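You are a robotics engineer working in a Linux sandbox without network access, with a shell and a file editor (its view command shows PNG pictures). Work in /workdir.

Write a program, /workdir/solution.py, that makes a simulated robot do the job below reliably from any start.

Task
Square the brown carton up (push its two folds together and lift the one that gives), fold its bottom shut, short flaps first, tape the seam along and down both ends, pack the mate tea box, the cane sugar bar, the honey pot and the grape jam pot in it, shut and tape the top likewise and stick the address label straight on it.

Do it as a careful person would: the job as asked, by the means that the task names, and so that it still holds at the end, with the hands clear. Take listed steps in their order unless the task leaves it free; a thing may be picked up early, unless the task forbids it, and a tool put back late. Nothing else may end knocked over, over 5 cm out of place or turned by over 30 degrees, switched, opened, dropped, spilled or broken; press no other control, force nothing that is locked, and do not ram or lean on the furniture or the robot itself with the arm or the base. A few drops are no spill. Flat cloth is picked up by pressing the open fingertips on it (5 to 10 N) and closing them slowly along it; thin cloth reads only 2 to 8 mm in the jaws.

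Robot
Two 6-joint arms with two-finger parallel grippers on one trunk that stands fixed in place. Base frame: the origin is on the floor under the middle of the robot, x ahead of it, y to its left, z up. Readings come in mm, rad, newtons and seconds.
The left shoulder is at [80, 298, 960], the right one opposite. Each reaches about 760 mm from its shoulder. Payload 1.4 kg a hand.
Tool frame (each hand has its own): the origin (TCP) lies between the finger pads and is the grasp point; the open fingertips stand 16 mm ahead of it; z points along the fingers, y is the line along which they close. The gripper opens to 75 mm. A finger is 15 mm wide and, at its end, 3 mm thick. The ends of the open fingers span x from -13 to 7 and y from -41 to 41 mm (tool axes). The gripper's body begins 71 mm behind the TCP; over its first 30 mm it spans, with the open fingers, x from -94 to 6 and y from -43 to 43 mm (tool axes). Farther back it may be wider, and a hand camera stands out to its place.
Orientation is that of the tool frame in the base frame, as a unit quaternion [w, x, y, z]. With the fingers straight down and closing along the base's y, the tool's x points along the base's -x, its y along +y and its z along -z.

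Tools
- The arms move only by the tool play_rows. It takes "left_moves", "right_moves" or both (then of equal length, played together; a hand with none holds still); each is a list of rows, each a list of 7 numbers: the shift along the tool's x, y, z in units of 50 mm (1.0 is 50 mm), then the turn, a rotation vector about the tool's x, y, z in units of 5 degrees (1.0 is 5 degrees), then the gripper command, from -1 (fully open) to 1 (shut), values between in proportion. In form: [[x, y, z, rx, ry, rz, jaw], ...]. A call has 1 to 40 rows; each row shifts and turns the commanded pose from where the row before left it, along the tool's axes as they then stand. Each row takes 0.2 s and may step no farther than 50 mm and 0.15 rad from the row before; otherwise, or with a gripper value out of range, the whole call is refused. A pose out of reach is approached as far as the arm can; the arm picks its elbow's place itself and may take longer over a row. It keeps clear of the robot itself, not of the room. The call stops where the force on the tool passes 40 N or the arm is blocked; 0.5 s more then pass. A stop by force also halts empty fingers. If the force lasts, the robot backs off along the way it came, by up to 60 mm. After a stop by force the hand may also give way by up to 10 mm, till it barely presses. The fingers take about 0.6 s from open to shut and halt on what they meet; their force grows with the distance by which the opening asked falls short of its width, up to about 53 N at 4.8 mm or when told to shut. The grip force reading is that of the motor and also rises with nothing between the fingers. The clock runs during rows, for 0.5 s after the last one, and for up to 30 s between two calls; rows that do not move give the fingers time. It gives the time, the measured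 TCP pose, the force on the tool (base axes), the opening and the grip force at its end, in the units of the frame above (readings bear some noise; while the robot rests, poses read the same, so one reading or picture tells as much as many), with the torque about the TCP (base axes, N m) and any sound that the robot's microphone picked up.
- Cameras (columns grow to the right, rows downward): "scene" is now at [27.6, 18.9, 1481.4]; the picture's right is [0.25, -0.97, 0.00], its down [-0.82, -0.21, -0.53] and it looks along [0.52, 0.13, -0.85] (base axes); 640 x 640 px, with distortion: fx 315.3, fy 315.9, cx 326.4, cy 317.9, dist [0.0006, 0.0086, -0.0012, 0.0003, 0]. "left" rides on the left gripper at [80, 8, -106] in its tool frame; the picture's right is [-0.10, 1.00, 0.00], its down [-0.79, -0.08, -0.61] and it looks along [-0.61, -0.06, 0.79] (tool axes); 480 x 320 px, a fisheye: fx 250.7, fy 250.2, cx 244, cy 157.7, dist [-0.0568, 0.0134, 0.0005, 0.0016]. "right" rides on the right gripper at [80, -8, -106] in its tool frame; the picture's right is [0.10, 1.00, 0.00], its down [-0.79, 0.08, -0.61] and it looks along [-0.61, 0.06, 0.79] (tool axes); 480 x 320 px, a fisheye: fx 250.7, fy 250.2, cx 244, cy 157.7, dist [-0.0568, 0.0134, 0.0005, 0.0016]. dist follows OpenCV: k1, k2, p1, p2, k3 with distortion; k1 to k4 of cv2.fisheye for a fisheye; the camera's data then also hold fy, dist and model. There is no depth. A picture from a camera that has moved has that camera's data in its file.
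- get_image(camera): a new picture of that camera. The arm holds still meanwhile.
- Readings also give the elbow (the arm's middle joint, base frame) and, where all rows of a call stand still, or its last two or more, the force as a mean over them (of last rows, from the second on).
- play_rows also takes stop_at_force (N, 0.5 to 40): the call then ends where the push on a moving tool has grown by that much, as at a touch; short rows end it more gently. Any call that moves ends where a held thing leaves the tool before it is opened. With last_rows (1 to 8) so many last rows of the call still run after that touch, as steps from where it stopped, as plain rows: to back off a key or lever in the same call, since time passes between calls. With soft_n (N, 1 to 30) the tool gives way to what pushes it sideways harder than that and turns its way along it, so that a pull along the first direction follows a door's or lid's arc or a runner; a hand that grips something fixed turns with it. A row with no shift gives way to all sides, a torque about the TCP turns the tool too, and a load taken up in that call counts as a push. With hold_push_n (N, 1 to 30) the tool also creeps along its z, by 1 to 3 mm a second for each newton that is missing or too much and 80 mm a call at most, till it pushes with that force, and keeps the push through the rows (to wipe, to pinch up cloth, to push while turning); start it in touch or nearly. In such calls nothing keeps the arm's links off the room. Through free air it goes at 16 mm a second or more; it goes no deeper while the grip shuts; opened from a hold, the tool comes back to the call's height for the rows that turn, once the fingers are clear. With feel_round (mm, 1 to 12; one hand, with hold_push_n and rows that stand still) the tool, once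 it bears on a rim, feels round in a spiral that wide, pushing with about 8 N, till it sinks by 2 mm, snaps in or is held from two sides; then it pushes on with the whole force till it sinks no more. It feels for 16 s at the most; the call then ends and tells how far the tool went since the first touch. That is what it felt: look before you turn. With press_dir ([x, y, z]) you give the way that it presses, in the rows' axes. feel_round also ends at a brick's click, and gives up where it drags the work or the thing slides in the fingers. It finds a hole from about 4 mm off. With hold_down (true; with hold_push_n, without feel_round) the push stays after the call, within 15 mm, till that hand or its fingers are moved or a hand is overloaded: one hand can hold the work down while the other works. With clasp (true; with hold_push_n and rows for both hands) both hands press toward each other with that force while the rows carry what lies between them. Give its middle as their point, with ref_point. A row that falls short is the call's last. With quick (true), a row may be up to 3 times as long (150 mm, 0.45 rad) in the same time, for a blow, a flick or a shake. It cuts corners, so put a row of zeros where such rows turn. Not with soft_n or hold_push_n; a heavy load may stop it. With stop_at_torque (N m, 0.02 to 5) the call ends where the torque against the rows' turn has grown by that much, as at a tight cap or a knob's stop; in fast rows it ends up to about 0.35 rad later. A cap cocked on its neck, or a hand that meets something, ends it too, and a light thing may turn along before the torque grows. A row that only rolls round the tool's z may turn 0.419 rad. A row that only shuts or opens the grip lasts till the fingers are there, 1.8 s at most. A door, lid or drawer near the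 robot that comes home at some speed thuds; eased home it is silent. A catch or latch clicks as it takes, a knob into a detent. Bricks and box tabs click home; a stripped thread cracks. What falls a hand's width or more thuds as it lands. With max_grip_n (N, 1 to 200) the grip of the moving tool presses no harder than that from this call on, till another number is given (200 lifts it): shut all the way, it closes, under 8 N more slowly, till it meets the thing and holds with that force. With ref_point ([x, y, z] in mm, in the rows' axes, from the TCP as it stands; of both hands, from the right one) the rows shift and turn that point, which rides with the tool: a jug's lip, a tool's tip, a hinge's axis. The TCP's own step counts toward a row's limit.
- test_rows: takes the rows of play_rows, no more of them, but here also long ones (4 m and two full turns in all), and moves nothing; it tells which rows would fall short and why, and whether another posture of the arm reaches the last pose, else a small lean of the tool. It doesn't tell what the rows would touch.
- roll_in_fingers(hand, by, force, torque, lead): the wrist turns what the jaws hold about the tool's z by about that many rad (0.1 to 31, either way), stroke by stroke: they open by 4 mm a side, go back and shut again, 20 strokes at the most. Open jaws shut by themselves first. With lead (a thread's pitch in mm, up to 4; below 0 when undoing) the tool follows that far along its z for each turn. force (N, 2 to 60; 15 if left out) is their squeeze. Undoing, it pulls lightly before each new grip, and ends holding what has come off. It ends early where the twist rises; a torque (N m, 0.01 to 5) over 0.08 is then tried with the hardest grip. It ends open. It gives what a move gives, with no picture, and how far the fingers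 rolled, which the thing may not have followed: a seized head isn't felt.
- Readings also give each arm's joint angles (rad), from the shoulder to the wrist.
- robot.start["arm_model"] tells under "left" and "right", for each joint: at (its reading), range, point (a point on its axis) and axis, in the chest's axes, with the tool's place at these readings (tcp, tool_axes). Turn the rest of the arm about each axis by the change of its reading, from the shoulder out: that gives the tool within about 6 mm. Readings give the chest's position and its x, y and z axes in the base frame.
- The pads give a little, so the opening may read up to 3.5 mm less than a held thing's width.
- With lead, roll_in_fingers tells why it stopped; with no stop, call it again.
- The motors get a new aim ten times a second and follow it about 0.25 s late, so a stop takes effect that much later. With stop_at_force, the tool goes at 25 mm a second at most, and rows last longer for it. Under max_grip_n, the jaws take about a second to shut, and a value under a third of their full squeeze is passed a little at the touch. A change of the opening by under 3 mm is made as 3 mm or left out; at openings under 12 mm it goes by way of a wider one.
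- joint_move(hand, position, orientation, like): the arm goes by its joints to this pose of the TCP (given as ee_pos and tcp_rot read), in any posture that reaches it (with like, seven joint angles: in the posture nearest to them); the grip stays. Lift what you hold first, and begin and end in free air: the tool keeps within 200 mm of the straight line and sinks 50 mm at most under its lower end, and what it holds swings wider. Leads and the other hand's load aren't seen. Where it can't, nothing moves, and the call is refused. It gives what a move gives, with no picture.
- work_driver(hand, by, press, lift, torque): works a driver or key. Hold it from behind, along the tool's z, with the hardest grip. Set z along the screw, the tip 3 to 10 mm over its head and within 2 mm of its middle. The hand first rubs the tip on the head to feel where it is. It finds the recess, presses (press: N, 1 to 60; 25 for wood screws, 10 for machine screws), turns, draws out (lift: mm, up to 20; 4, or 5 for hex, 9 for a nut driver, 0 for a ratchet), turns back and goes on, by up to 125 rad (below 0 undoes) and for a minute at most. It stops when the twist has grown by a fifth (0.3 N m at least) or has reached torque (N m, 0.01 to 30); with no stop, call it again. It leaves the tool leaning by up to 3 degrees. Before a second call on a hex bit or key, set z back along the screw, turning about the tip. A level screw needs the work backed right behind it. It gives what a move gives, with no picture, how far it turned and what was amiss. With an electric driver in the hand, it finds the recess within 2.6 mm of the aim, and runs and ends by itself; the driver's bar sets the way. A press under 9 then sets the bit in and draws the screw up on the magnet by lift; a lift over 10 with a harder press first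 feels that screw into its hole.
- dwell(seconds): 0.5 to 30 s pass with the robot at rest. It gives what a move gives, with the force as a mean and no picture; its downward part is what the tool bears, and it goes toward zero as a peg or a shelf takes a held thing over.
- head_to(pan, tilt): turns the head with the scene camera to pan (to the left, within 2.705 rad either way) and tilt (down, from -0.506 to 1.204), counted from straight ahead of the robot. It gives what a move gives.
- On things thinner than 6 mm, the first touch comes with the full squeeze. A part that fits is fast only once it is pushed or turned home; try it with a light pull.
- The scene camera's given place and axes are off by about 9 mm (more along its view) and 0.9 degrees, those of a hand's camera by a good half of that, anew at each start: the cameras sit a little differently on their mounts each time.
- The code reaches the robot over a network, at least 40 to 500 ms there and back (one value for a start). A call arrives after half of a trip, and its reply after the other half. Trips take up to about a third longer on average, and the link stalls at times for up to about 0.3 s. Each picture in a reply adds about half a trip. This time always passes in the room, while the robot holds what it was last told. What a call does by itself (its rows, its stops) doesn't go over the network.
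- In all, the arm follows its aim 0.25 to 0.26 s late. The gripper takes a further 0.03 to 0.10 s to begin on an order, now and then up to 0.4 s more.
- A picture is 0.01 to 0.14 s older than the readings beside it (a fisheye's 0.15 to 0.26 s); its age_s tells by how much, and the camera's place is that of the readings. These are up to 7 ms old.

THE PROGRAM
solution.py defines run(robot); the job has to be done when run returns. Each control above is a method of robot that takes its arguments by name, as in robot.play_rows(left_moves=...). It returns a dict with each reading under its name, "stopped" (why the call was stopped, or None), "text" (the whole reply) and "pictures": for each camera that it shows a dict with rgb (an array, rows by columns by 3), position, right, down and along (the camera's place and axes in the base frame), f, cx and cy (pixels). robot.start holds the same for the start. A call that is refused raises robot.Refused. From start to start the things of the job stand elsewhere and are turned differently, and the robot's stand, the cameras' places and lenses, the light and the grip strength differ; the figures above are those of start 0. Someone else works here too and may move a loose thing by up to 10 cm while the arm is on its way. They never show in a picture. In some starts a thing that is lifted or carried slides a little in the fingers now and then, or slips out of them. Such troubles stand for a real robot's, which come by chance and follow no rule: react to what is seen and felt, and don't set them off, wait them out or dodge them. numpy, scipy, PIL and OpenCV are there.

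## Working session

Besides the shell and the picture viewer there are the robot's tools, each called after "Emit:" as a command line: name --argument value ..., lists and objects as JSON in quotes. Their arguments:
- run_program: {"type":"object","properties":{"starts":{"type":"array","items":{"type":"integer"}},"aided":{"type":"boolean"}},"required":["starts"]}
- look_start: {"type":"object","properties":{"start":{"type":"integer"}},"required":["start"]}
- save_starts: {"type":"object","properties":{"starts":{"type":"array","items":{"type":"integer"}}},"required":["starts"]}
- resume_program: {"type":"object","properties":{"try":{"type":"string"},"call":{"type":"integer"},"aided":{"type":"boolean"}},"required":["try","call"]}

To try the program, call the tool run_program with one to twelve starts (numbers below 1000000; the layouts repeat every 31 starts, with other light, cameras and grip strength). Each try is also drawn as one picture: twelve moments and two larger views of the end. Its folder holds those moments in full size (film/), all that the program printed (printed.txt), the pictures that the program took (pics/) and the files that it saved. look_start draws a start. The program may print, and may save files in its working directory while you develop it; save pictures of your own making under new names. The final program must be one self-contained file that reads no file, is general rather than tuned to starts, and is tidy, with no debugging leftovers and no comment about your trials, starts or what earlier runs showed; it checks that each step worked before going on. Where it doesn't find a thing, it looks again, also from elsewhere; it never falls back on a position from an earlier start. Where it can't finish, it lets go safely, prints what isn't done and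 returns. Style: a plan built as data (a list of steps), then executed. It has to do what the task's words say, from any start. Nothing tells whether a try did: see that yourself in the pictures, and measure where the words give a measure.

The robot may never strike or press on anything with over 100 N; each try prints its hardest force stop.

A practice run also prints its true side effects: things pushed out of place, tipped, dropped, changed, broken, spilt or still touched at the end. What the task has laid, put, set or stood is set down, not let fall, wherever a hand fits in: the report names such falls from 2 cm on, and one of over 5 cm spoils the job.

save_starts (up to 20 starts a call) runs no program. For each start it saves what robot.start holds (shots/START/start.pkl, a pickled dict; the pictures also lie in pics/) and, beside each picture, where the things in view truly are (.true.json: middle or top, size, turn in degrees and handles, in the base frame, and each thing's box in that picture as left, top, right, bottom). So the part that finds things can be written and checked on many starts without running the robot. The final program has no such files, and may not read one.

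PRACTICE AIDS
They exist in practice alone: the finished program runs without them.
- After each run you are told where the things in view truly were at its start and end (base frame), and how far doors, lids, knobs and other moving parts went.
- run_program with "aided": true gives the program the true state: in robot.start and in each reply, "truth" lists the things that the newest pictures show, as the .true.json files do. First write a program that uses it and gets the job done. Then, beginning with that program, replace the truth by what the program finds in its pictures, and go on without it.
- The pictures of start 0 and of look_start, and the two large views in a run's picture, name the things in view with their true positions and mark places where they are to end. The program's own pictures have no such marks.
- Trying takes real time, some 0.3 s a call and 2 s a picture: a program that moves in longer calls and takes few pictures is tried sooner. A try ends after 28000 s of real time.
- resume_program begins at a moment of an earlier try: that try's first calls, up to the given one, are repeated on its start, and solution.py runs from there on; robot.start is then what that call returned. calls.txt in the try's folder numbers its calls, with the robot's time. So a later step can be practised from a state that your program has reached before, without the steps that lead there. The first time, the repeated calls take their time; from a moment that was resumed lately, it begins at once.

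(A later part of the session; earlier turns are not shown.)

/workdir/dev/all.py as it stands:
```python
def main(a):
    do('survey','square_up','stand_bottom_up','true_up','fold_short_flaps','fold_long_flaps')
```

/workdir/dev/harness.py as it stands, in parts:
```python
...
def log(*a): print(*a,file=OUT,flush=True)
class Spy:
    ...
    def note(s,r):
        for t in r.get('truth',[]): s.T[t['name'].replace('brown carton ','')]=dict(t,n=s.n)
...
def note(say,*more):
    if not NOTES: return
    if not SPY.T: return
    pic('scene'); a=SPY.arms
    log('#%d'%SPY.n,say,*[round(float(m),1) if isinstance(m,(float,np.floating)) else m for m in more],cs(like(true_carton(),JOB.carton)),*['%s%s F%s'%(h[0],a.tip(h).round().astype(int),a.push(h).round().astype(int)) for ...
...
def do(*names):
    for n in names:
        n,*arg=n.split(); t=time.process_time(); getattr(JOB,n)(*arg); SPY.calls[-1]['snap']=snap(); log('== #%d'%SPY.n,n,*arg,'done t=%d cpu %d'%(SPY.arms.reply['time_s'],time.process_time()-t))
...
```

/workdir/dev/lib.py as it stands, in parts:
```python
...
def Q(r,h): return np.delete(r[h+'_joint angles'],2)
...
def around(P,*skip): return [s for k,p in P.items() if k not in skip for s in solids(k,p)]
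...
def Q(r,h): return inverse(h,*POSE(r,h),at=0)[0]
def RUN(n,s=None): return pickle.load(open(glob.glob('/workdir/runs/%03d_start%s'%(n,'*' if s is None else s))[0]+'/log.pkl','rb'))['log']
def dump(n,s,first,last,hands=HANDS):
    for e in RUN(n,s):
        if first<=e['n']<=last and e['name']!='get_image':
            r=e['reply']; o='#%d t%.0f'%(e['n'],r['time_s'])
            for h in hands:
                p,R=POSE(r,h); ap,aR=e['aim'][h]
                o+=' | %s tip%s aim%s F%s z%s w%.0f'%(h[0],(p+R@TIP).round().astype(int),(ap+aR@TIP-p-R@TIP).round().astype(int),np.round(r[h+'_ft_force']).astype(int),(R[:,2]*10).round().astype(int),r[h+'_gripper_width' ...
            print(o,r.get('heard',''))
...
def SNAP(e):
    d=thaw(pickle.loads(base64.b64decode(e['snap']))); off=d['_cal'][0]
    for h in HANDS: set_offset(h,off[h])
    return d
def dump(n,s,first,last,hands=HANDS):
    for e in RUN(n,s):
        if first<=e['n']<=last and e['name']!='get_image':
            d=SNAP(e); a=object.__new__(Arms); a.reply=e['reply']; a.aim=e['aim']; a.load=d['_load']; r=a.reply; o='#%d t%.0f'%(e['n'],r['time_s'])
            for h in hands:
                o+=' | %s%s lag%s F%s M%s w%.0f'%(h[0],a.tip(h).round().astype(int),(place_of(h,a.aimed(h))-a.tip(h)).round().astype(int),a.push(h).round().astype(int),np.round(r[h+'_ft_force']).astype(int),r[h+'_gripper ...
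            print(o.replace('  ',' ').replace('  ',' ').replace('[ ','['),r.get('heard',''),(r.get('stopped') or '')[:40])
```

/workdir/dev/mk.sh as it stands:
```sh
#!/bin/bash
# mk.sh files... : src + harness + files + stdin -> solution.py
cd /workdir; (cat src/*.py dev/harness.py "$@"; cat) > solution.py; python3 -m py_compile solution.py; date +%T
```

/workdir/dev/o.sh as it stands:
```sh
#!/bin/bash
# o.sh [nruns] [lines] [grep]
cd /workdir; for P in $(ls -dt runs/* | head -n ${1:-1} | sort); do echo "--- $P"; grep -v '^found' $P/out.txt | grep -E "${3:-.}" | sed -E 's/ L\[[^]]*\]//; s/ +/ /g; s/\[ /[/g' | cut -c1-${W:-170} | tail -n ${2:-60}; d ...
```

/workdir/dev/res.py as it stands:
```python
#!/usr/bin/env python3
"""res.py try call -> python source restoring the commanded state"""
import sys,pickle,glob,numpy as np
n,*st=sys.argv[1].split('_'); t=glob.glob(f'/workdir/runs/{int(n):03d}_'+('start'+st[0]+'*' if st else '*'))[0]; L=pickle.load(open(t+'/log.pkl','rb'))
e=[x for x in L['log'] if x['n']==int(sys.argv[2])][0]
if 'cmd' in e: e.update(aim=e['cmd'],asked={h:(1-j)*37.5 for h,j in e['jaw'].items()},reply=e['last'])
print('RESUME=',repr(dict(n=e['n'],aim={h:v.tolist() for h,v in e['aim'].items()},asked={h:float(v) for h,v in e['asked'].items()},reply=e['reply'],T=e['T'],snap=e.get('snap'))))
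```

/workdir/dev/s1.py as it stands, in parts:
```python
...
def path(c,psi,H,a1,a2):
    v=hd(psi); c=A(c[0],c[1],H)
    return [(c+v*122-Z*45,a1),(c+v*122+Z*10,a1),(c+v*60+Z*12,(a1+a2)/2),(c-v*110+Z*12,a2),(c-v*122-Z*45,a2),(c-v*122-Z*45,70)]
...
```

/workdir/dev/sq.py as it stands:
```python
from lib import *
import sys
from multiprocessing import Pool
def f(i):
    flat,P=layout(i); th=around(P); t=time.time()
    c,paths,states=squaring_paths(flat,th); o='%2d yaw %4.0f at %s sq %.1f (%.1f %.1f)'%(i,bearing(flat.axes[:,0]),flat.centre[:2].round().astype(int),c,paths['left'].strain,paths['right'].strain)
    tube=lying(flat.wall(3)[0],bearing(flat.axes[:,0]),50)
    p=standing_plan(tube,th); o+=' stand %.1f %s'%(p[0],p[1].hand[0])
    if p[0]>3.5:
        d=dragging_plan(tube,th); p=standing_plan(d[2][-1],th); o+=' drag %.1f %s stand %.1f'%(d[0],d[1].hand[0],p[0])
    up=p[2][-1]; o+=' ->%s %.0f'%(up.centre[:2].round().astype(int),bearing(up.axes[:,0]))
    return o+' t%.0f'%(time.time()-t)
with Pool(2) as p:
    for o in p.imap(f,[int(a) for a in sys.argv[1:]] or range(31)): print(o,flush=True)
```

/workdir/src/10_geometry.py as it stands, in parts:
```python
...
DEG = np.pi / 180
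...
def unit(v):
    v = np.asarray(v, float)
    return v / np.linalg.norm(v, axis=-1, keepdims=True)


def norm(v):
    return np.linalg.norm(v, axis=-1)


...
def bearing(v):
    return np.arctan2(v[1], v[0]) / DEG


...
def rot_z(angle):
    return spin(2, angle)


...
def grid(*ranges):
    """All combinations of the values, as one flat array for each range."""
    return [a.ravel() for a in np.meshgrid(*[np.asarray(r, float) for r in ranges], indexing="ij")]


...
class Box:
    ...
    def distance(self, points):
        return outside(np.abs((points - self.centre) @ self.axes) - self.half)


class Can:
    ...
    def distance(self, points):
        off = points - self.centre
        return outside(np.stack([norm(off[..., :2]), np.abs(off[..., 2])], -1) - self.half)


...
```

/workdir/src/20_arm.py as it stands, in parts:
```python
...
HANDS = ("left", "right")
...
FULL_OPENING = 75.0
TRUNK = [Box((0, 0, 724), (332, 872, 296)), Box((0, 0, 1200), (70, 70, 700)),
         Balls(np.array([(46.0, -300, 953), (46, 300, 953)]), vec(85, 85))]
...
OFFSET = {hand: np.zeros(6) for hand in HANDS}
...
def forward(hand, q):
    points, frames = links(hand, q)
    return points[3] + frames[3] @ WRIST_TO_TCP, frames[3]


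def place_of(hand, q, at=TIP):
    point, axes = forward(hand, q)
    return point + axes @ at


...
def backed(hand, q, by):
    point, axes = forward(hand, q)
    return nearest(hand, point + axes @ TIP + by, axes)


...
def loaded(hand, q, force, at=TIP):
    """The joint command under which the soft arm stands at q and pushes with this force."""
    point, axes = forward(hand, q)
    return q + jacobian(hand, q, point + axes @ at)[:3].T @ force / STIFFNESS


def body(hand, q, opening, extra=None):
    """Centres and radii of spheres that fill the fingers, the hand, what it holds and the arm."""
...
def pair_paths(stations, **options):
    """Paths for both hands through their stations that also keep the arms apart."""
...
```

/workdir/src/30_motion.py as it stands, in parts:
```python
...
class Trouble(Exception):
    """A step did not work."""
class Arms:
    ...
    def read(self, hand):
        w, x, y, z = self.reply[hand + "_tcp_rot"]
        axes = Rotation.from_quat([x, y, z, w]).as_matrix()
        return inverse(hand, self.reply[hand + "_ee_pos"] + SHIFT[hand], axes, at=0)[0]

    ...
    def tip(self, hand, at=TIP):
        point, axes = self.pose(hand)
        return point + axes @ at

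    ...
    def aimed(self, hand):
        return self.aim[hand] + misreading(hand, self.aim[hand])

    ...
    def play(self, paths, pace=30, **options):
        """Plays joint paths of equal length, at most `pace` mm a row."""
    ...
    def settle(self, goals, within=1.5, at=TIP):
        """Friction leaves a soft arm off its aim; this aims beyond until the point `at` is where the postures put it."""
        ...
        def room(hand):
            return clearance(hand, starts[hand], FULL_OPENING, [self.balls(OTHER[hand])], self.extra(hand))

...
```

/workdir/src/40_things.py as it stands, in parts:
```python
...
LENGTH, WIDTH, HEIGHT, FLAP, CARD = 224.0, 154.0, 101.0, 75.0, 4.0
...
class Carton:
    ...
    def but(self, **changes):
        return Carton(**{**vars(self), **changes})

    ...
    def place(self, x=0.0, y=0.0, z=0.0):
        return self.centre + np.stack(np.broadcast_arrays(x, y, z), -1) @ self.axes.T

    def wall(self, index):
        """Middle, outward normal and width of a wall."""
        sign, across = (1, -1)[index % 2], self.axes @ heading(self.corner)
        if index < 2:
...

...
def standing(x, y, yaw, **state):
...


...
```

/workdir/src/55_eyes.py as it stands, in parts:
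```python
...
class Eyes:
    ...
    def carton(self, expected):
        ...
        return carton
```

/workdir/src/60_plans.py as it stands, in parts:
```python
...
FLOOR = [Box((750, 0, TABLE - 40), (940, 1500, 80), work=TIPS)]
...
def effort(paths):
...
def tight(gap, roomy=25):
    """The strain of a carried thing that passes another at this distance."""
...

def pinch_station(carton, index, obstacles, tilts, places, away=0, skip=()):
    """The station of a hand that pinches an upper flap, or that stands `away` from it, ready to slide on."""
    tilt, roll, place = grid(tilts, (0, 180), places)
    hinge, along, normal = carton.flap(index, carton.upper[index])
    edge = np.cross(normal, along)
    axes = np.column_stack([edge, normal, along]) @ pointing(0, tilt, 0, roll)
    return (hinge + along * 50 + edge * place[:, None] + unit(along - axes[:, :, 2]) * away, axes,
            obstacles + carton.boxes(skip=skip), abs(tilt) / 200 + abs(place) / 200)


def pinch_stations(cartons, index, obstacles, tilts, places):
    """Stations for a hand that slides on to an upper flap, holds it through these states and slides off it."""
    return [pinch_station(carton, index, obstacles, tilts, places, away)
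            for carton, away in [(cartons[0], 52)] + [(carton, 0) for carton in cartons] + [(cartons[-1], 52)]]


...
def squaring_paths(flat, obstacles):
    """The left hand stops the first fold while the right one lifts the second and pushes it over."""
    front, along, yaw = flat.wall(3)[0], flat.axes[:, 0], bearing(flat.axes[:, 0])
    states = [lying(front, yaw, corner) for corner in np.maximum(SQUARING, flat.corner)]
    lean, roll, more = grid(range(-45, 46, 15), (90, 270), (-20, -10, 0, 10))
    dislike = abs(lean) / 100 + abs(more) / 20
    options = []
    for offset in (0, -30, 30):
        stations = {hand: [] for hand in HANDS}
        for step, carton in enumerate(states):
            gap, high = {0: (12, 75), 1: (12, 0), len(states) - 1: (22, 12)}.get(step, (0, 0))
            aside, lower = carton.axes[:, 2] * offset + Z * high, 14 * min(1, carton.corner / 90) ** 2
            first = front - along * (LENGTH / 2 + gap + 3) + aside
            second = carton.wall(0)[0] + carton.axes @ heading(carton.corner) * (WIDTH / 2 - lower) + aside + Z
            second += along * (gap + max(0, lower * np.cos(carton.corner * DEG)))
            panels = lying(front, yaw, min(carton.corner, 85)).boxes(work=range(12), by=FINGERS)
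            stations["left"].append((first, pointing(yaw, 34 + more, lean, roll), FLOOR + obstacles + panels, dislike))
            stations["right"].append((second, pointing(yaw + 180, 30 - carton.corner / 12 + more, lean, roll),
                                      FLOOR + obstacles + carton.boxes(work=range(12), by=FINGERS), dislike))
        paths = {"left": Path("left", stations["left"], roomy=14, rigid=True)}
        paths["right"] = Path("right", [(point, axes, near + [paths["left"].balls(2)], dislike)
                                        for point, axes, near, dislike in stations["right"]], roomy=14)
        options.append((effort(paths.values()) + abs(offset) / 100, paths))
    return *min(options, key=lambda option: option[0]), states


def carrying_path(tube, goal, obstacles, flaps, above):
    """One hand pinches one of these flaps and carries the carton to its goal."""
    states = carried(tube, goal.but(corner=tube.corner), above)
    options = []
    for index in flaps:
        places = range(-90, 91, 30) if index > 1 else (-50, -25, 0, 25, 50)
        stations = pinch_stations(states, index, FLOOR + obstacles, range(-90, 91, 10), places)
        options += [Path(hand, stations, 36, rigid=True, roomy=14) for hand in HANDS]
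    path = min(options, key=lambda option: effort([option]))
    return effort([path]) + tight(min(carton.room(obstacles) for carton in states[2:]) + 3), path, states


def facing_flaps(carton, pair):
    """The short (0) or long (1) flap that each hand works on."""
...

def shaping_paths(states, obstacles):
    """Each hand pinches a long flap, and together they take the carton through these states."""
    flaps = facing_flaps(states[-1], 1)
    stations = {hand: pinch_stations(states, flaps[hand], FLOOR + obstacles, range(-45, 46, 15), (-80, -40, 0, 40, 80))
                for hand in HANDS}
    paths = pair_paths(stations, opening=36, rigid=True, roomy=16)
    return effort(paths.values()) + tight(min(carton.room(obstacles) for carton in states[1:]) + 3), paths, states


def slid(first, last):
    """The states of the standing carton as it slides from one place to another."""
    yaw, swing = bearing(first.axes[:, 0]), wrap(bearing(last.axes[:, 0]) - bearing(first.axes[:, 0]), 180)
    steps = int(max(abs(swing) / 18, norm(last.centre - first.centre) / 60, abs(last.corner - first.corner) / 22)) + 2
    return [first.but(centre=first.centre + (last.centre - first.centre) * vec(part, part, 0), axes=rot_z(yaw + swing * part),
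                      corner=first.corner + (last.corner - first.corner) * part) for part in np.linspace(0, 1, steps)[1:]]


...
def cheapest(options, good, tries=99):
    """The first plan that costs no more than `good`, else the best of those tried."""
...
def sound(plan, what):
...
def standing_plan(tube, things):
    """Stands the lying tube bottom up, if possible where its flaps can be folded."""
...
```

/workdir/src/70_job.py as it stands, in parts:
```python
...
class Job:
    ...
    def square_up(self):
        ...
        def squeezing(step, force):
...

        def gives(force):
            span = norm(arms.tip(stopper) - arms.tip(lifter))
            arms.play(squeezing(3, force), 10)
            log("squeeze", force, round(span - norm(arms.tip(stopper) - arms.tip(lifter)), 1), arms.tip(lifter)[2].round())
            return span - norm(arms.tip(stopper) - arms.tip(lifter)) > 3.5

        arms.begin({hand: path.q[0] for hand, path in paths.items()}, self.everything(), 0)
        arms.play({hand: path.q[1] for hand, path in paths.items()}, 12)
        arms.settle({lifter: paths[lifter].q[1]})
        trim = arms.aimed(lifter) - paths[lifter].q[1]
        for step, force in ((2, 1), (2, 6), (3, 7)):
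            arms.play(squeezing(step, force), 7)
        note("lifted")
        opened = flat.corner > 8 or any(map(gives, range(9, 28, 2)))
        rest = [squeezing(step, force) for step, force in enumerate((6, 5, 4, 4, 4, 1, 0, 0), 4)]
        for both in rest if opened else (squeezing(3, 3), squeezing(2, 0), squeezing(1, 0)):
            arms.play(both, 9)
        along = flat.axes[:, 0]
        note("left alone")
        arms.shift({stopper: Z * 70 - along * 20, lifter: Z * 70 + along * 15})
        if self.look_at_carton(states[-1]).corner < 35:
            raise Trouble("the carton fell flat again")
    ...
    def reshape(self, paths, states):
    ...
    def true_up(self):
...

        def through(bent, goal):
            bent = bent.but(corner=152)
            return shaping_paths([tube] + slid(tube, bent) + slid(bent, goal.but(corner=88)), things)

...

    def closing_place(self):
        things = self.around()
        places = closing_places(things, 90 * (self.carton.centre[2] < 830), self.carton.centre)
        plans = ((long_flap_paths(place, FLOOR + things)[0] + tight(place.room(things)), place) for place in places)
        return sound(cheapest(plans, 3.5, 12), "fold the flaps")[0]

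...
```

```bash
cd /workdir/dev; python3 -c "
from lib import *
dump(66,10,32,41); dump(66,16,32,56); dump(66,16,70,70)
for s in (10,16):
  e=[e for e in RUN(66,s) if e['n']==31][0]; d=SNAP(e); c=d['carton']; print(c.centre,bearing(c.axes[:,0]),c.wall(3)[0],e['T']['brown carton']['centre'] if 'brown carton' in e['T'] else '', {h:OFFSET[h]/DEG for h in HANDS})
print(Q(RUN(66,16)[-1]['reply'],'left')/DEG)
"
```

```text
#32 t80 | l[263 431 1026] lag[0 -1 -1] F[0 0 -1] M[0 0 0] w75 | r[523 -247 824] lag[2 0 -1] F[0 0 0] M[0 0 1] w0  
#33 t84 | l[512 160 819] lag[-2 -2 -2] F[1 -1 -1] M[2 0 2] w0 | r[524 -247 824] lag[1 1 -1] F[0 0 -1] M[0 0 1] w0  
#34 t86 | l[512 161 745] lag[-2 -3 -3] F[1 -2 -2] M[1 -1 -1] w0 | r[526 -247 750] lag[-1 0 -2] F[0 0 0] M[-2 1 1] w0  
#35 t87 | l[511 160 744] lag[-2 -2 -3] F[1 -1 -2] M[0 0 0] w0 | r[526 -246 749] lag[-2 -1 -2] F[0 0 0] M[0 0 0] w0  
#36 t89 | l[508 152 742] lag[-8 -6 -8] F[2 -4 -5] M[-1 2 3] w0 | r[524 -230 748] lag[-2 1 0] F[0 0 0] M[7 0 -2] w0  
#37 t91 | l[497 128 742] lag[-6 -4 -5] F[0 -2 -2] M[0 0 0] w0 | r[519 -202 753] lag[-1 1 1] F[0 0 0] M[6 0 0] w0  
#38 t95 | l[495 124 742] lag[-6 -3 -4] F[0 -1 -1] M[1 1 0] w0 | r[511 -185 807] lag[1 -1 3] F[0 -1 1] M[5 0 -1] w0  
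#40 t96 | l[489 117 742] lag[-4 -4 -2] F[0 -1 -1] M[-2 0 2] w0 | r[509 -179 810] lag[0 2 3] F[0 0 0] M[4 -1 -2] w0  
#41 t98 | l[491 120 742] lag[1 5 -5] F[0 1 -1] M[-1 -1 1] w0 | r[512 -162 846] lag[0 0 4] F[0 -1 0] M[-1 0 0] w0  
#32 t95 | l[480 164 819] lag[1 -2 -1] F[0 -1 0] M[-1 0 1] w0 | r[256 -447 1032] lag[-2 0 1] F[0 0 1] M[1 0 0] w75  
#33 t98 | l[480 163 819] lag[1 -1 -2] F[0 -1 -1] M[-1 0 -1] w0 | r[533 -241 825] lag[1 2 -1] F[0 0 -1] M[-6 1 0] w0  
#34 t101 | l[483 164 745] lag[-2 -2 -3] F[0 -1 -1] M[2 1 -1] w0 | r[536 -240 751] lag[-1 1 -3] F[0 0 -1] M[-2 0 1] w0  
#35 t102 | l[482 163 745] lag[-1 -1 -3] F[0 -1 -1] M[0 -1 1] w0 | r[535 -240 749] lag[-1 2 -3] F[0 1 -1] M[-2 0 0] w0  
#36 t103 | l[480 153 739] lag[-1 -4 -4] F[0 -2 -2] M[-1 1 1] w0 | r[530 -223 745] lag[0 2 3] F[0 0 1] M[5 -2 -1] w0  
#37 t105 | l[480 146 739] lag[-1 -16 1] F[1 -4 -2] M[-5 4 2] w0 | r[529 -218 746] lag[-9 24 8] F[-1 4 0] M[3 -5 0] w0  
#38 t108 | l[480 146 740] lag[-1 -19 2] F[1 -5 -2] M[0 5 2] w0 | r[528 -212 798] lag[-12 34 11] F[-1 6 0] M[3 -8 0] w0  
#40 t111 | l[480 145 740] lag[-1 -26 4] F[1 -7 -3] M[0 8 4] w0 | r[528 -211 799] lag[-17 44 12] F[-1 8 0] M[1 -8 -1] w0  
#41 t112 | l[480 145 740] lag[-2 -33 6] F[1 -9 -3] M[-1 9 3] w0 | r[526 -210 800] lag[-20 53 13] F[-1 10 -1] M[-3 -10 2] w0  
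#42 t113 | l[479 144 740] lag[-2 -40 8] F[1 -11 -4] M[1 11 5] w0 | r[527 -209 801] lag[-25 61 14] F[-2 11 -1] M[3 -10 1] w0  
#43 t115 | l[479 144 740] lag[-3 -47 11] F[2 -13 -4] M[-2 12 4] w0 | r[525 -200 806] lag[-28 62 11] F[-2 12 -2] M[-2 -12 3] w0  
#44 t117 | l[480 146 740] lag[-1 -15 0] F[0 -4 -2] M[2 4 2] w0 | r[524 -179 842] lag[-10 26 7] F[-1 4 0] M[-1 -6 2] w0  
#45 t119 | l[480 147 739] lag[-1 -11 -1] F[0 -3 -2] M[-2 4 1] w0 | r[520 -144 872] lag[-9 20 -1] F[0 4 -2] M[0 -4 4] w0  
#46 t120 | l[480 148 739] lag[-1 -8 -2] F[0 -2 -2] M[-1 0 1] w0 | r[516 -108 889] lag[-8 13 -9] F[0 3 -4] M[0 -4 4] w0  
#47 t122 | l[480 148 739] lag[-1 -7 -2] F[0 -2 -2] M[1 1 2] w0 | r[510 -63 893] lag[-7 3 -15] F[0 2 -4] M[-2 -3 4] w0  
#48 t124 | l[480 149 740] lag[-1 -7 -3] F[0 -2 -2] M[4 4 0] w0 | r[505 -32 885] lag[-6 9 -15] F[1 3 -5] M[-6 -5 2] w0  
#49 t126 | l[480 150 739] lag[-1 1 -4] F[0 0 -2] M[0 0 1] w0 | r[512 -78 894] lag[0 -6 -11] F[1 0 -3] M[6 1 4] w0  
#50 t129 | l[480 150 739] lag[-1 3 -5] F[0 0 -2] M[0 1 2] w0 | r[522 -141 880] lag[-1 1 -4] F[0 1 -1] M[-3 0 0] w0  
#51 t131 | l[475 173 745] lag[1 2 2] F[0 1 0] M[2 0 -1] w0 | r[529 -194 870] lag[0 -1 -1] F[0 0 0] M[6 0 1] w0  
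#53 t135 | l[470 192 809] lag[2 1 6] F[0 1 2] M[0 0 0] w0 | r[531 -209 938] lag[0 0 2] F[0 0 1] M[-7 1 -2] w0  
#54 t138 | l[470 192 809] lag[2 1 6] F[0 1 2] M[0 0 -2] w0 | r[264 -441 1029] lag[-4 1 1] F[-1 0 1] M[3 0 1] w0  
#55 t141 | l[260 440 1031] lag[0 0 -1] F[0 0 0] M[3 0 2] w0 | r[264 -441 1029] lag[-4 1 1] F[-1 0 1] M[1 0 1] w0  
#70 t195 | l[422 -119 873] lag[-2 0 -12] F[-1 0 1] M[-2 2 2] w48 | r[263 -440 1027] lag[-3 -1 3] F[-1 0 2] M[0 0 1] w40  
[517.3 -45.9 744.7] -87.88531321141193 [514.4  31.  742. ] [517.0, 30.0, 742.0] {'left': array([ 0.6, -0. , -0.3,  3.9, -1.5,  0. ]), 'right': array([-0.1,  0. , -0.3,  1.1, -0.9, -0.1])}
[507.7 -40.2 744.7] -82.36268902103228 [497.5  36.1 742. ] [500.0, 36.0, 742.0] {'left': array([ 0.3, -0.3, -0.1, -0.9,  0.2,  0.7]), 'right': array([ 0.6, -0.2,  0.2, -2.8, -2.7, -1. ])}
[-67.1  61.6  97.9 -68.7  59.2  88.5]
```

```bash
cd /workdir/dev; python3 -c "
from lib import *
L=RUN(66,16); e=L[-1]; d=SNAP(e)
c=d['carton']; p=standing_plan(c,around(d['poses'])); path=p[1]; print(p[0],path.strain)
for q in path.q[:3]:
  ce,r=body('left',q,48); g=TRUNK[0].distance(ce)-r; k=g[:-2].argmin(); print(q/DEG,g[k].round(),k-len(r),ce[k],r[k])
q=Q(e['reply'],'left');  ce,r=body('left',q,48); g=TRUNK[0].distance(ce)-r; k=g[:-2].argmin(); print(q/DEG,g[k].round(),k-len(r),ce[k],r[k])
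print([ (k,e['reply'][k]) for k in e['reply'] if 'reach' in k])
"; grep -n "TRUNK\|test_rows" *.py | head
```

```text
2.8349653036909226 2.3695515283833455
[-67.7  64.1  96.7 -70.7  60.2  89.7] 2.0 -7 [205.6 -67.5 862.5] 38.0
[-61.4  65.   94.3 -69.2  53.9  89.8] 37.0 -6 [230.8 -24.  914.4] 40.0
[-61.4  62.   95.6 -67.5  53.9  89.8] 44.0 -7 [247.9 -55.3 878.9] 38.0
[-67.1  61.6  97.9 -68.7  59.2  88.5] 5.0 -7 [209.2 -65.8 876.4] 38.0
[('left hand out of reach, approached as far as the arm can', "row 32 (row 32: the arm would meet the robot's body; short by 8.0 mm and 0.0 rad)")]
_m.py:14:            try: r=SPY.r.test_rows(**{hand+'_moves':rows})
t.py:6:q=e['aim']['right']; c,r=body('right',q,48); print([(t.distance(c)-r)[:-2].min().round() for t in TRUNK],[(t.distance(c)-r)[:-2].argmin() for t in TRUNK],len(r),forward('right',q)[0],SHIFT)
```

```bash
cd /workdir; python3 - <<'EOF'
p='src/20_arm.py'; s=open(p).read()
s=s.replace("(332, 872, 296)","(348, 888, 312)")
open(p,'w').write(s)
p='src/70_job.py'; s=open(p).read()
s=s.replace('''        arms.play({hand: path.q[1] for hand, path in paths.items()}, 12)
        arms.settle({lifter: paths[lifter].q[1]})
        trim = arms.aimed(lifter) - paths[lifter].q[1]
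        for step, force in ((2, 1), (2, 6), (3, 7)):
            arms.play(squeezing(step, force), 7)
        note("lifted")
''','''        ready = paths[lifter].q[1]
        arms.play({stopper: paths[stopper].q[1], lifter: loaded(lifter, backed(lifter, ready, -Z * 10), -Z * 2)}, 12)
        log("table", arms.tip(lifter)[2].round(1))
        arms.settle({lifter: backed(lifter, ready, Z * (arms.tip(lifter) + 5 - place_of(lifter, ready)))})
        trim = arms.aimed(lifter) - ready
        for force in (1, 6):
            arms.play(squeezing(2, force), 7)
        if span() < LENGTH + WIDTH * np.cos(flat.corner * DEG) - 14:
            raise Trouble("a finger slid over the fold")
        arms.play(squeezing(3, 7), 7)
        note("lifted")
''')
s=s.replace('''        def gives(force):
            span = norm(arms.tip(stopper) - arms.tip(lifter))
            arms.play(squeezing(3, force), 10)
            log("squeeze", force, round(span - norm(arms.tip(stopper) - arms.tip(lifter)), 1), arms.tip(lifter)[2].round())
            return span - norm(arms.tip(stopper) - arms.tip(lifter)) > 3.5
''','''        def span():
            return norm(arms.tip(stopper) - arms.tip(lifter))

        def gives(force):
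            before = span()
            arms.play(squeezing(3, force), 10)
            log("squeeze", force, before.round(1), span().round(1), arms.tip(lifter)[2].round())
            return before - span() > 3.5
''')
open(p,'w').write(s)
p='src/60_plans.py'; s=open(p).read()
s=s.replace('''def pinch_station(carton, index, obstacles, tilts, places, away=0, skip=()):''','''def pinch_station(carton, index, obstacles, tilts, places, away=0, skip=(), ways=(0.5,)):''')
s=s.replace("tilt, roll, place = grid(tilts, (0, 180), places)\n    hinge","tilt, roll, place, way = grid(tilts, (0, 180), places, ways)\n    hinge")
s=s.replace("unit(along - axes[:, :, 2]) * away","unit(along - (along + axes[:, :, 2]) * way[:, None]) * away")
s=s.replace("def pinch_stations(cartons, index, obstacles, tilts, places):","def pinch_stations(cartons, index, obstacles, tilts, places, ways=(0.5,)):")
s=s.replace("tilts, places, away)\n","tilts, places, away, ways=ways)\n")
s=s.replace("range(-90, 91, 10), places)","range(-90, 91, 10), places, (0.45, 0.95))")
open(p,'w').write(s)
EOF
cd dev; OMP_NUM_THREADS=1 python3 sq.py 16 10 9 17 0 5 8 | cut -c1-120; cd ..; dev/mk.sh dev/all.py </dev/null
```

```text
16 yaw  -84 at [508 -41] sq 0.6 (0.2 0.0) stand 149.8 l drag 6.5 r stand 1.8 ->[460 -10] -64 t22
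10 yaw  -89 at [518 -46] sq 5.1 (2.2 0.3) stand 126.4 l drag 3.1 r stand 2.6 ->[480 -10] -72 t7
 9 yaw  -91 at [510 -21] sq 1.6 (0.4 0.4) stand 175.0 l drag 0.6 r stand 0.2 ->[460 -10] -64 t13
17 yaw  -73 at [525  52] sq 3.3 (0.9 0.7) stand 146.6 r drag 3.7 r stand 1.6 ->[480  20] -64 t3
 0 yaw  -98 at [449  81] sq 0.8 (0.2 0.0) stand 261.0 l drag 42.1 r stand 87.8 ->[460  20] -72 t8
 5 yaw  -76 at [442 -75] sq 0.7 (0.2 0.0) stand 145.9 l drag 41.2 r stand 120.8 ->[460 -10] -64 t5
 8 yaw  -90 at [ 480 -132] sq 2.6 (1.0 0.0) stand 79.9 l drag 41.2 r stand 118.6 ->[440 -70] -64 t5
09:49:03
```

Emit:
run_program --starts '[10,9]' --aided true

```text
start 10: the program ran to its end; ended at 89 s after 40 calls; force stops 1, the hardest at 40 N; side effects: farm carton right is still touched; picture: runs/067_start10/film.png
truly, at the start (base frame, mm): brown carton middle [517.0, 30.0, 742.0], turned -89.0 degrees; mate tea box middle [491.0, 473.0, 761.0], turned 149.0 degrees; brown carton inside top [472.0, 30.0, 818.0], turned -89.0 degrees; cane sugar bar middle [453.0, 306.0, 758.0], turned -35.0 degrees; honey pot middle [399.0, -278.0, 763.0], turned -11.0 degrees; grape jam pot middle [507.0, -296.0, 763.0], turned 139.0 degrees; address label middle [599.0, 282.0, 815.0], turned -73.0 degrees; brown carton back bottom flap middle [430.0, -121.0, 751.0], turned to 0.0 degrees (shut 90.0, open 0.0); brown carton front bottom flap middle [428.0, 29.0, 742.0], turned to 0.0 degrees (shut 90.0, open 0.0); brown carton left bottom flap middle [431.0, 64.0, 748.0], turned to 0.0 degrees (shut 90.0, open 0.0); brown carton back wall middle [519.0, -120.0, 751.0], turned to 178.0 degrees (shut 90.0, open 0.0); brown carton left wall middle [516.0, 65.0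, 748.0], turned to 2.0 degrees (shut 90.0, open 0.0); brown carton back top flap middle [608.0, -118.0, 751.0], turned to 0.0 degrees (shut 90.0, open 0.0); brown carton front top flap middle [605.0, 32.0, 742.0], turned to 0.0 degrees (shut 90.0, open 0.0); brown carton left top flap middle [601.0, 67.0, 748.0], turned to 0.0 degrees (shut 90.0, open 0.0)
truly, at the end (base frame, mm): brown carton middle [516.0, 32.0, 742.0], turned -89.0 degrees; mate tea box middle [491.0, 473.0, 761.0], turned 149.0 degrees; brown carton inside top [472.0, 31.0, 818.0], turned -89.0 degrees; cane sugar bar middle [453.0, 306.0, 758.0], turned -35.0 degrees; honey pot middle [399.0, -278.0, 763.0], turned -11.0 degrees; grape jam pot middle [507.0, -296.0, 763.0], turned 140.0 degrees; address label middle [599.0, 282.0, 815.0], turned -73.0 degrees; brown carton right wall middle [519.0, -153.0, 744.0], turned to 2.0 degrees (shut 90.0, open 0.0); brown carton left wall middle [516.0, 67.0, 748.0], turned to 2.0 degrees (shut 90.0, open 0.0); brown carton left bottom flap middle [431.0, 66.0, 748.0], turned to 0.0 degrees (shut 90.0, open 0.0); brown carton back wall middle [519.0, -118.0, 751.0], turned to 178.0 degrees (shut 90.0, open 0.0); brown carton right bottom flap middle [434.0, -154.0, 744.0], turned to -0.0 degrees (shut 90.0, open 0.0); brown carton left top flap middle [601.0, 68.0, 748.0], turned to 0.0 degrees (shut 90.0, open 0.0); brown carton front bottom flap middle [428.0, 30.0, 742.0], turned to 0.0 degrees (shut 90.0, open 0.0); brown carton back top flap middle [607.0, -117.0, 751.0], turned to 0.0 degrees (shut 90.0, open 0.0); brown carton back bottom flap middle [430.0, -119.0, 751.0], turned to 0.0 degrees (shut 90.0, open 0.0)
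truly, parts that move: brown carton back bottom flap turns from 90 (shut) to 0 (open) degrees: 0 at the start, 0 to 0 on the way, 0 at the end; brown carton front bottom flap turns from 90 (shut) to 0 (open) degrees: 0 at the start, 0 to 0 on the way, 0 at the end; brown carton left bottom flap turns from 90 (shut) to 0 (open) degrees: 0 at the start, 0 to 0 on the way, 0 at the end; brown carton back wall turns from 90 (shut) to 0 (open) degrees: 178 at the start, 178 to 178 on the way, 178 at the end; brown carton left wall turns from 90 (shut) to 0 (open) degrees: 2 at the start, 2 to 2 on the way, 2 at the end; brown carton back top flap turns from 90 (shut) to 0 (open) degrees: 0 at the start, 0 to 0 on the way, 0 at the end; brown carton front top flap turns from 90 (shut) to 0 (open) degrees: 0 at the start, 0 to 0 on the way, 0 at the end; brown carton left top flap turns from 90 (shut) to 0 (open) degrees: 0 at the start, 0 to 0 on the way, 0 at the end
CRASH

start 9: the program ran to its end; ended at 226 s after 86 calls; force stops 0; side effects: none; picture: runs/067_start9/film.png
truly, at the start (base frame, mm): brown carton middle [511.0, 56.0, 742.0], turned -91.0 degrees; mate tea box middle [577.0, 256.0, 761.0], turned 130.0 degrees; brown carton inside top [467.0, 57.0, 818.0], turned -91.0 degrees; cane sugar bar middle [481.0, 406.0, 758.0], turned -27.0 degrees; honey pot middle [482.0, -279.0, 763.0], turned -140.0 degrees; grape jam pot middle [574.0, -274.0, 763.0], turned -95.0 degrees; address label middle [693.0, 267.0, 815.0], turned -103.0 degrees; brown carton back bottom flap middle [420.0, -92.0, 751.0], turned to 0.0 degrees (shut 90.0, open 0.0); brown carton front bottom flap middle [423.0, 58.0, 742.0], turned to 0.0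 degrees (shut 90.0, open 0.0); brown carton left bottom flap middle [427.0, 93.0, 748.0], turned to 0.0 degrees (shut 90.0, open 0.0); brown carton back wall middle [509.0, -93.0, 751.0], turned to 178.0 degrees (shut 90.0, open 0.0); brown carton left wall middle [512.0, 92.0, 748.0], turned to 2.0 degrees (shut 90.0, open 0.0); brown carton back top flap middle [597.0, -95.0, 751.0], turned to 0.0 degrees (shut 90.0, open 0.0)
truly, at the end (base frame, mm): brown carton middle [386.0, -14.0, 866.0], turned -65.0 degrees; mate tea box middle [556.0, 285.0, 761.0], turned 106.0 degrees; brown carton inside top [455.0, 19.0, 911.0], turned -65.0 degrees; cane sugar bar middle [481.0, 406.0, 758.0], turned -27.0 degrees; honey pot middle [482.0, -279.0, 763.0], turned -140.0 degrees; grape jam pot middle [574.0, -274.0, 763.0], turned -95.0 degrees; address label middle [693.0, 267.0, 815.0], turned -103.0 degrees; brown carton left bottom flap middle [414.0, 74.0, 951.0], turned to 0.7 degrees (shut 90.0, open 0.0); brown carton right bottom flap middle [508.0, -128.0, 951.0], turned to -0.0 degrees (shut 90.0, open 0.0); brown carton left wall middle [414.0, 74.0, 866.0], turned to 54.1 degrees (shut 90.0, open 0.0); brown carton right wall middle [508.0, -128.0, 866.0], turned to 54.1 degrees (shut 90.0, open 0.0)
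truly, parts that move: brown carton back bottom flap turns from 90 (shut) to 0 (open) degrees: 0 at the start, -1.2 to 1.3 on the way, 1.3 at the end; brown carton front bottom flap turns from 90 (shut) to 0 (open) degrees: 0 at the start, 0 to 0.4 on the way, 0.3 at the end; brown carton left bottom flap turns from 90 (shut) to 0 (open) degrees: 0 at the start, 0 to 2.3 on the way, 0.7 at the end; brown carton back wall turns from 90 (shut) to 0 (open) degrees: 178 at the start, 77.8 to 178 on the way, 125.9 at the end; brown carton left wall turns from 90 (shut) to 0 (open) degrees: 2 at the start, 2 to 102.2 on the way, 54.1 at the end; brown carton back top flap turns from 90 (shut) to 0 (open) degrees: 0 at the start, 0 to 0 on the way, -0 at the end; brown carton left top flap turns from 90 (shut) to 0 (open) degrees: 0 at the start, 0 to 0.3 on the way, 0.3 at the end; brown carton front top flap turns from 90 (shut) to 0 (open) degrees: 0 at the start, 0 to 1.1 on the way, 1 at the end
CRASH
```

```bash
cd /workdir; dev/o.sh 2 50
```

```text
--- runs/067_start10
calibrated 0.497302265132107
== #31 survey done t=63 cpu 12
table 736.8
#40 STOP stopped in row 3 (left hand): the force on the tool passed its limit at 40 N (the readings are from after the stop); the commanded pose is now the measured one
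CRASH Trouble('an arm was stopped on its way') [('main', 1612), ('do', 1598), ('square_up', 1387), ('play', 460)]
--- runs/067_start9
calibrated 0.473996949119358
== #31 survey done t=73 cpu 12
table 737.9
#42 lifted C[501 -12 772] yaw -89 up [-57 0 1] corner 2 U[0 0 0 0] l[470 169 742] F[0 -6 -3] r[478 -191 799] F[0 5 2] 
squeeze 9 364.2 362.8 802.0
squeeze 11 362.8 361.3 803.0
squeeze 13 361.3 359.4 805.0
squeeze 15 359.4 349.7 810.0
#55 left alone C[502 10 796] yaw -90 up [-57 0 0] corner 44 U[0 0 0 0] l[468 196 746] F[0 1 0] r[480 -174 865] F[0 -1 2] 
#59 LOOK 0.97 C[500 12 796] yaw -90 up [-57 0 0] corner 45 U[0 0 0 0] ERR [-1 2 1] 0 1 [0 0 0 -1]
== #59 square_up done t=134 cpu 3
#63 pinched C[514 11 797] yaw -91 up [-57 1 0] corner 45 U[0 0 0 0] r[402 143 780] F[1 0 0] 
#65 carried C[523 37 801] yaw -48 up [-42 -38 0] corner 47 U[0 2 0 0] r[352 53 786] F[0 0 1] 
#67 down C[524 37 797] yaw -46 up [-42 -39 0] corner 45 U[0 1 0 0] r[350 51 779] F[0 0 -1] 
#72 LOOK 0.97 C[522 37 797] yaw -46 up [-41 -40 0] corner 45 U[-1 0 0 0] ERR [-3 1 0] 0 1 [-1 -1 0 -1]
#76 pinched C[525 35 799] yaw -47 up [-42 -39 1] corner 47 U[0 1 1 0] l[486 -70 852] F[0 0 1] 
#79 carried C[465 -30 885] yaw -65 up [-3 0 57] corner 56 U[0 1 -1 0] l[535 -35 990] F[0 -1 0] 
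#81 down C[461 -26 867] yaw -64 up [0 0 57] corner 54 U[0 1 1 0] l[533 -34 968] F[0 0 -1] 
#86 LOOK 0.96 C[457 -27 868] yaw -65 up [0 0 57] corner 55 U[1 -2 -5 7] ERR [-4 0 1] -0 0 [1 -2 -6 7]
== #86 stand_bottom_up done t=225 cpu 23
CRASH Trouble('there is no room or reach to true the carton up') [('main', 1612), ('do', 1598), ('true_up', 1448), ('sound', 1220)]
```

```bash
cd /workdir/dev; python3 -c "
from lib import *
dump(67,10,32,41); dump(67,9,34,42)
L=RUN(67,10)
for e in L[-4:]: SNAP(e); print(Q(e['reply'],'left')/DEG,e['aim']['left']/DEG,forward('left',Q(e['reply'],'left'))[1][:,2]*10)
"; cat ../runs/067_start10/printed.txt | tail -3
```

```text
#32 t77 | l[263 430 1025] lag[-1 -1 0] F[0 0 0] M[0 1 0] w75 | r[522 -248 824] lag[2 1 0] F[0 0 0] M[-2 1 0] w0  
#33 t80 | l[511 159 818] lag[-1 -2 -1] F[1 -1 -1] M[0 0 1] w0 | r[522 -248 824] lag[2 1 -1] F[0 0 -1] M[-2 1 0] w0  
#34 t83 | l[512 160 745] lag[-2 -2 -3] F[1 -1 -1] M[0 0 1] w0 | r[524 -247 737] lag[-2 -1 -5] F[-1 0 -1] M[-3 -1 1] w0  
#35 t84 | l[512 159 745] lag[-2 -2 -3] F[1 -1 -1] M[1 0 1] w0 | r[523 -247 738] lag[-1 -1 -2] F[0 0 0] M[-6 -1 0] w0  
#36 t84 | l[512 159 745] lag[-2 -2 -3] F[1 -1 -1] M[0 0 1] w0 | r[525 -248 740] lag[-1 -1 -1] F[0 0 0] M[-2 0 1] w0  
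#37 t85 | l[512 159 745] lag[-2 -2 -3] F[1 -1 -1] M[0 1 1] w0 | r[524 -247 738] lag[-1 0 3] F[0 0 1] M[5 0 -1] w0  
#38 t86 | l[512 159 745] lag[-2 -2 -3] F[1 -1 -1] M[1 0 1] w0 | r[522 -247 742] lag[1 0 2] F[0 0 1] M[-2 0 0] w0  
#39 t88 | l[508 152 741] lag[-7 -7 -8] F[2 -4 -5] M[-1 2 5] w0 | r[524 -231 745] lag[-2 1 0] F[0 0 0] M[6 1 -1] w0  
#40 t89 | l[508 146 745] lag[-16 -22 -8] F[2 -8 -6] M[2 0 0] w0 | r[522 -229 744] lag[-4 27 7] F[0 5 0] M[3 -1 -1] w0  stopped in row 3 (left hand): the force 
#34 t92 | l[475 186 744] lag[0 -1 -2] F[1 -1 -1] M[-4 0 2] w0 | r[481 -221 738] lag[-3 -1 -5] F[0 0 -2] M[1 -1 7] w0  
#35 t93 | l[475 186 744] lag[0 -1 -2] F[0 -1 -1] M[0 0 1] w0 | r[481 -220 738] lag[-3 -1 -1] F[0 0 -1] M[2 0 -1] w0  
#36 t94 | l[475 186 744] lag[0 -1 -2] F[0 -1 0] M[-1 0 0] w0 | r[479 -221 739] lag[-2 -1 2] F[0 0 1] M[-2 -1 0] w0  
#37 t96 | l[475 186 744] lag[0 -1 -2] F[0 -1 -1] M[0 1 1] w0 | r[477 -220 741] lag[1 -1 3] F[0 0 1] M[2 0 -2] w0  
#38 t96 | l[475 186 744] lag[0 -1 -2] F[0 -1 0] M[0 -1 0] w0 | r[480 -221 742] lag[1 0 3] F[0 0 1] M[1 0 0] w0  
#39 t99 | l[473 179 742] lag[-4 -7 -6] F[1 -3 -4] M[-2 3 3] w0 | r[480 -203 748] lag[0 -1 -1] F[0 0 0] M[-1 1 1] w0  
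#40 t100 | l[470 169 742] lag[-8 -17 -3] F[0 -5 -3] M[1 6 4] w0 | r[481 -197 748] lag[-3 18 5] F[0 4 0] M[2 -4 1] w0  
#41 t103 | l[470 169 742] lag[-10 -21 -2] F[0 -6 -3] M[-1 5 2] w0 | r[478 -191 799] lag[-3 27 13] F[0 5 2] M[5 -5 -1] w0  
[ -7.   38.  118.3 -15.4 -27.6  -8.5] [ -6.9  41.5 114.  -14.1 -28.   -8.5] [ 5.  -5.3 -6.9]
[ -7.   38.  118.3 -15.4 -27.6  -8.5] [ -6.9  41.5 114.  -14.1 -28.   -8.5] [ 5.  -5.3 -6.9]
[ -8.3  38.4 118.3 -15.1 -26.9 -10.1] [ -8.9  42.4 114.1 -13.7 -26.9 -10. ] [ 4.8 -5.3 -7. ]
[ -8.7  38.2 118.1 -15.3 -27.6 -10.5] [-10.5  42.7 114.1 -14.1 -30.5 -10.9] [ 4.8 -5.4 -6.9]
CRASH
```

```bash
cd /workdir; python3 - <<'EOF'
p='src/60_plans.py'; s=open(p).read()
s=s.replace('''    front, along, yaw = flat.wall(3)[0], flat.axes[:, 0], bearing(flat.axes[:, 0])
    states =''','''    along, yaw = flat.axes[:, 0], bearing(flat.axes[:, 0])
    front = flat.wall(3)[0] - along * 8
    states =''')
s=s.replace("gap, high = {0: (12, 75), 1: (12, 0), len(states) - 1: (22, 12)}.get(step, (0, 0))","gap, high = {0: (20, 75), 1: (20, 0), len(states) - 1: (22, 12)}.get(step, (0, 0))")
s=s.replace("first = front - along * (LENGTH / 2 + gap + 3) + aside","first = front - along * (LENGTH / 2 + 3 + 1.5 * high * (step > 0)) + aside")
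open(p,'w').write(s)
p='src/70_job.py'; s=open(p).read()
a=s.index("        ready = paths[lifter].q[1]"); b=s.index("        if span() <")
s=s[:a]+'''        arms.play({hand: loaded(hand, backed(hand, path.q[1], -Z * 8 * (hand == lifter)), -Z * 2) for hand, path in paths.items()}, 12)
        log("table", arms.tip(lifter)[2].round(1))
        ready = paths[lifter].q[1]
        trim = backed(lifter, ready, Z * (arms.tip(lifter) + 7 - place_of(lifter, ready))) - ready
        arms.play({lifter: ready + trim}, 8)
        for force in (1.5, 6):
            arms.play(squeezing(2, force), 7)
'''+s[b:]
open(p,'w').write(s)
EOF
cd dev; cat > _t.py <<'EOF'
from lib import *
e=RUN(67,9)[-1]; d=SNAP(e); tube=d['carton']; things=around(d['poses'])
tube=tube.but(upper=[0]*4)
for corner in (55,70,85):
  tube=tube.but(corner=corner)
  for yaw in (-64,-72,-80):
    goal=standing(460,-10,yaw)
    for top in (140,152):
        bent=goal.but(corner=top); t=time.time()
        c,paths,st=shaping_paths([tube]+slid(tube,bent)+slid(bent,goal.but(corner=88)),things)
        print(corner,yaw,top,'%.1f'%c,[(round(p.strain,1),p.picks[0]) for p in paths.values()],'%.1f'%min(s.room(things) for s in st[1:]),'%.1f'%(time.time()-t))
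EOF
OMP_NUM_THREADS=1 python3 _t.py
```

```text
55 -64 140 56.5 [(np.float64(24.8), 61), (np.float64(24.8), 58)] 70.7 0.2
55 -64 152 58.2 [(np.float64(24.8), 61), (np.float64(24.8), 58)] 69.6 0.2
55 -72 140 6.2 [(np.float64(2.3), 62), (np.float64(2.3), 57)] 68.4 0.2
55 -72 152 7.2 [(np.float64(2.3), 62), (np.float64(3.1), 57)] 63.3 0.2
55 -80 140 44.4 [(np.float64(26.3), 60), (np.float64(1.3), 57)] 75.0 0.2
55 -80 152 46.8 [(np.float64(26.3), 60), (np.float64(2.8), 57)] 64.8 0.2
70 -64 140 6.1 [(np.float64(2.1), 62), (np.float64(2.1), 58)] 70.7 0.2
70 -64 152 6.1 [(np.float64(2.1), 58), (np.float64(2.1), 62)] 69.3 0.2
70 -72 140 3.0 [(np.float64(0.4), 62), (np.float64(1.3), 57)] 68.4 0.2
70 -72 152 5.5 [(np.float64(0.9), 62), (np.float64(3.1), 57)] 63.3 0.2
70 -80 140 46.2 [(np.float64(26.3), 60), (np.float64(1.1), 54)] 75.0 0.1
70 -80 152 45.7 [(np.float64(26.0), 60), (np.float64(1.1), 54)] 64.8 0.1
85 -64 140 3.0 [(np.float64(0.0), 62), (np.float64(1.4), 58)] 70.7 0.1
85 -64 152 4.6 [(np.float64(1.3), 62), (np.float64(1.3), 59)] 67.5 0.2
85 -72 140 2.7 [(np.float64(0.4), 62), (np.float64(1.1), 54)] 68.4 0.3
85 -72 152 3.2 [(np.float64(0.9), 62), (np.float64(1.1), 54)] 63.3 0.3
85 -80 140 47.9 [(np.float64(26.3), 60), (np.float64(1.1), 54)] 75.0 0.1
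85 -80 152 48.5 [(np.float64(26.4), 60), (np.float64(1.1), 54)] 64.8 0.2
```

```bash
cd /workdir; python3 - <<'EOF'
p='src/60_plans.py'; s=open(p).read()
a=s.index('def shaping_paths'); b=s.index('def slid')
s=s[:a]+'''def shaping_paths(states, obstacles):
    """Each hand pinches a short flap, and together they take the carton through these states."""
    flaps = facing_flaps(states[-1], 0)
    stations = {hand: pinch_stations(states, flaps[hand], FLOOR + obstacles, range(-60, 61, 15), (-48, -24, 0, 24, 48))
                for hand in HANDS}
    paths = pair_paths(stations, opening=36, rigid=True, roomy=16)
    return effort(paths.values()) + tight(min(carton.room(obstacles) for carton in states[1:]) + 3), paths, states


'''+s[b:]
open(p,'w').write(s)
EOF
cd dev; cat > _t.py <<'EOF'
from lib import *
e=RUN(67,9)[-1]; d=SNAP(e); tube=d['carton']; things=around(d['poses'])
tube=tube.but(upper=[0]*4)
tl,ro,pl=grid(range(-60, 61, 15),(0,180),(-48, -24, 0, 24, 48))
for corner in (50,70):
  tube=tube.but(corner=corner)
  goal=standing(460,-10,-68)
  for yaw in (-68,-80,-95,-110,-125):
    for top in (152,):
        bent=standing(460,-10,yaw).but(corner=top); t=time.time()
        c,paths,st=shaping_paths([tube]+slid(tube,bent)+slid(bent,goal.but(corner=88)),things)
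        print(corner,yaw,top,'%.1f'%c,*['%.1f %d %d %d'%(p.strain,tl[p.picks[0]],ro[p.picks[0]],pl[p.picks[0]]) for p in paths.values()],'%.1f'%min(s.room(things) for s in st[1:]),'%.1f'%(time.time()-t))
EOF
OMP_NUM_THREADS=1 python3 _t.py
```

```text
50 -68 152 165.2 130.2 15 0 24 1.3 -30 180 -24 66.3 0.4
50 -80 152 162.9 128.9 15 0 24 1.3 -30 180 -24 64.8 0.4
50 -95 152 77.1 68.2 45 0 48 1.3 -30 180 -24 85.3 0.4
50 -110 152 2.8 0.7 45 0 0 1.3 -30 180 -24 69.9 0.5
50 -125 152 2.8 0.7 45 0 0 1.3 -30 180 -24 81.5 0.6
70 -68 152 171.5 130.2 15 0 24 1.3 -30 180 -24 66.3 0.4
70 -80 152 169.1 128.9 15 0 24 1.3 -30 180 -24 64.8 0.4
70 -95 152 77.8 68.2 45 0 48 1.3 -30 180 -24 85.3 0.4
70 -110 152 2.3 0.3 45 0 0 1.3 -30 180 -24 69.9 0.5
70 -125 152 2.3 0.3 45 0 0 1.3 -30 180 -24 81.5 0.5
```

```bash
cd /workdir; python3 - <<'EOF'
p='src/70_job.py'; s=open(p).read()
a=s.index("        def through(bent, goal):"); b=s.index("    def closing_place")
s=s[:a]+'''        def through(place, swing):
            bent = place.but(corner=152, axes=rot_z(swing) @ goal.axes)
            return shaping_paths([tube] + slid(tube, bent) + slid(bent, goal.but(corner=86)), things)

        goal = self.closing_place()
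        plans = (through(place, swing) for place in (goal, tube) for swing in (-40, -55, -25))
        self.reshape(*sound(cheapest(plans, 4), "true the carton up"))

'''+s[b:]
open(p,'w').write(s)
EOF
python3 dev/res.py 67_9 86 > dev/_r.py; dev/mk.sh dev/_r.py <<'EOF'
def main(a):
    do('true_up','fold_short_flaps','fold_long_flaps')
EOF
```

```text
09:57:24
```

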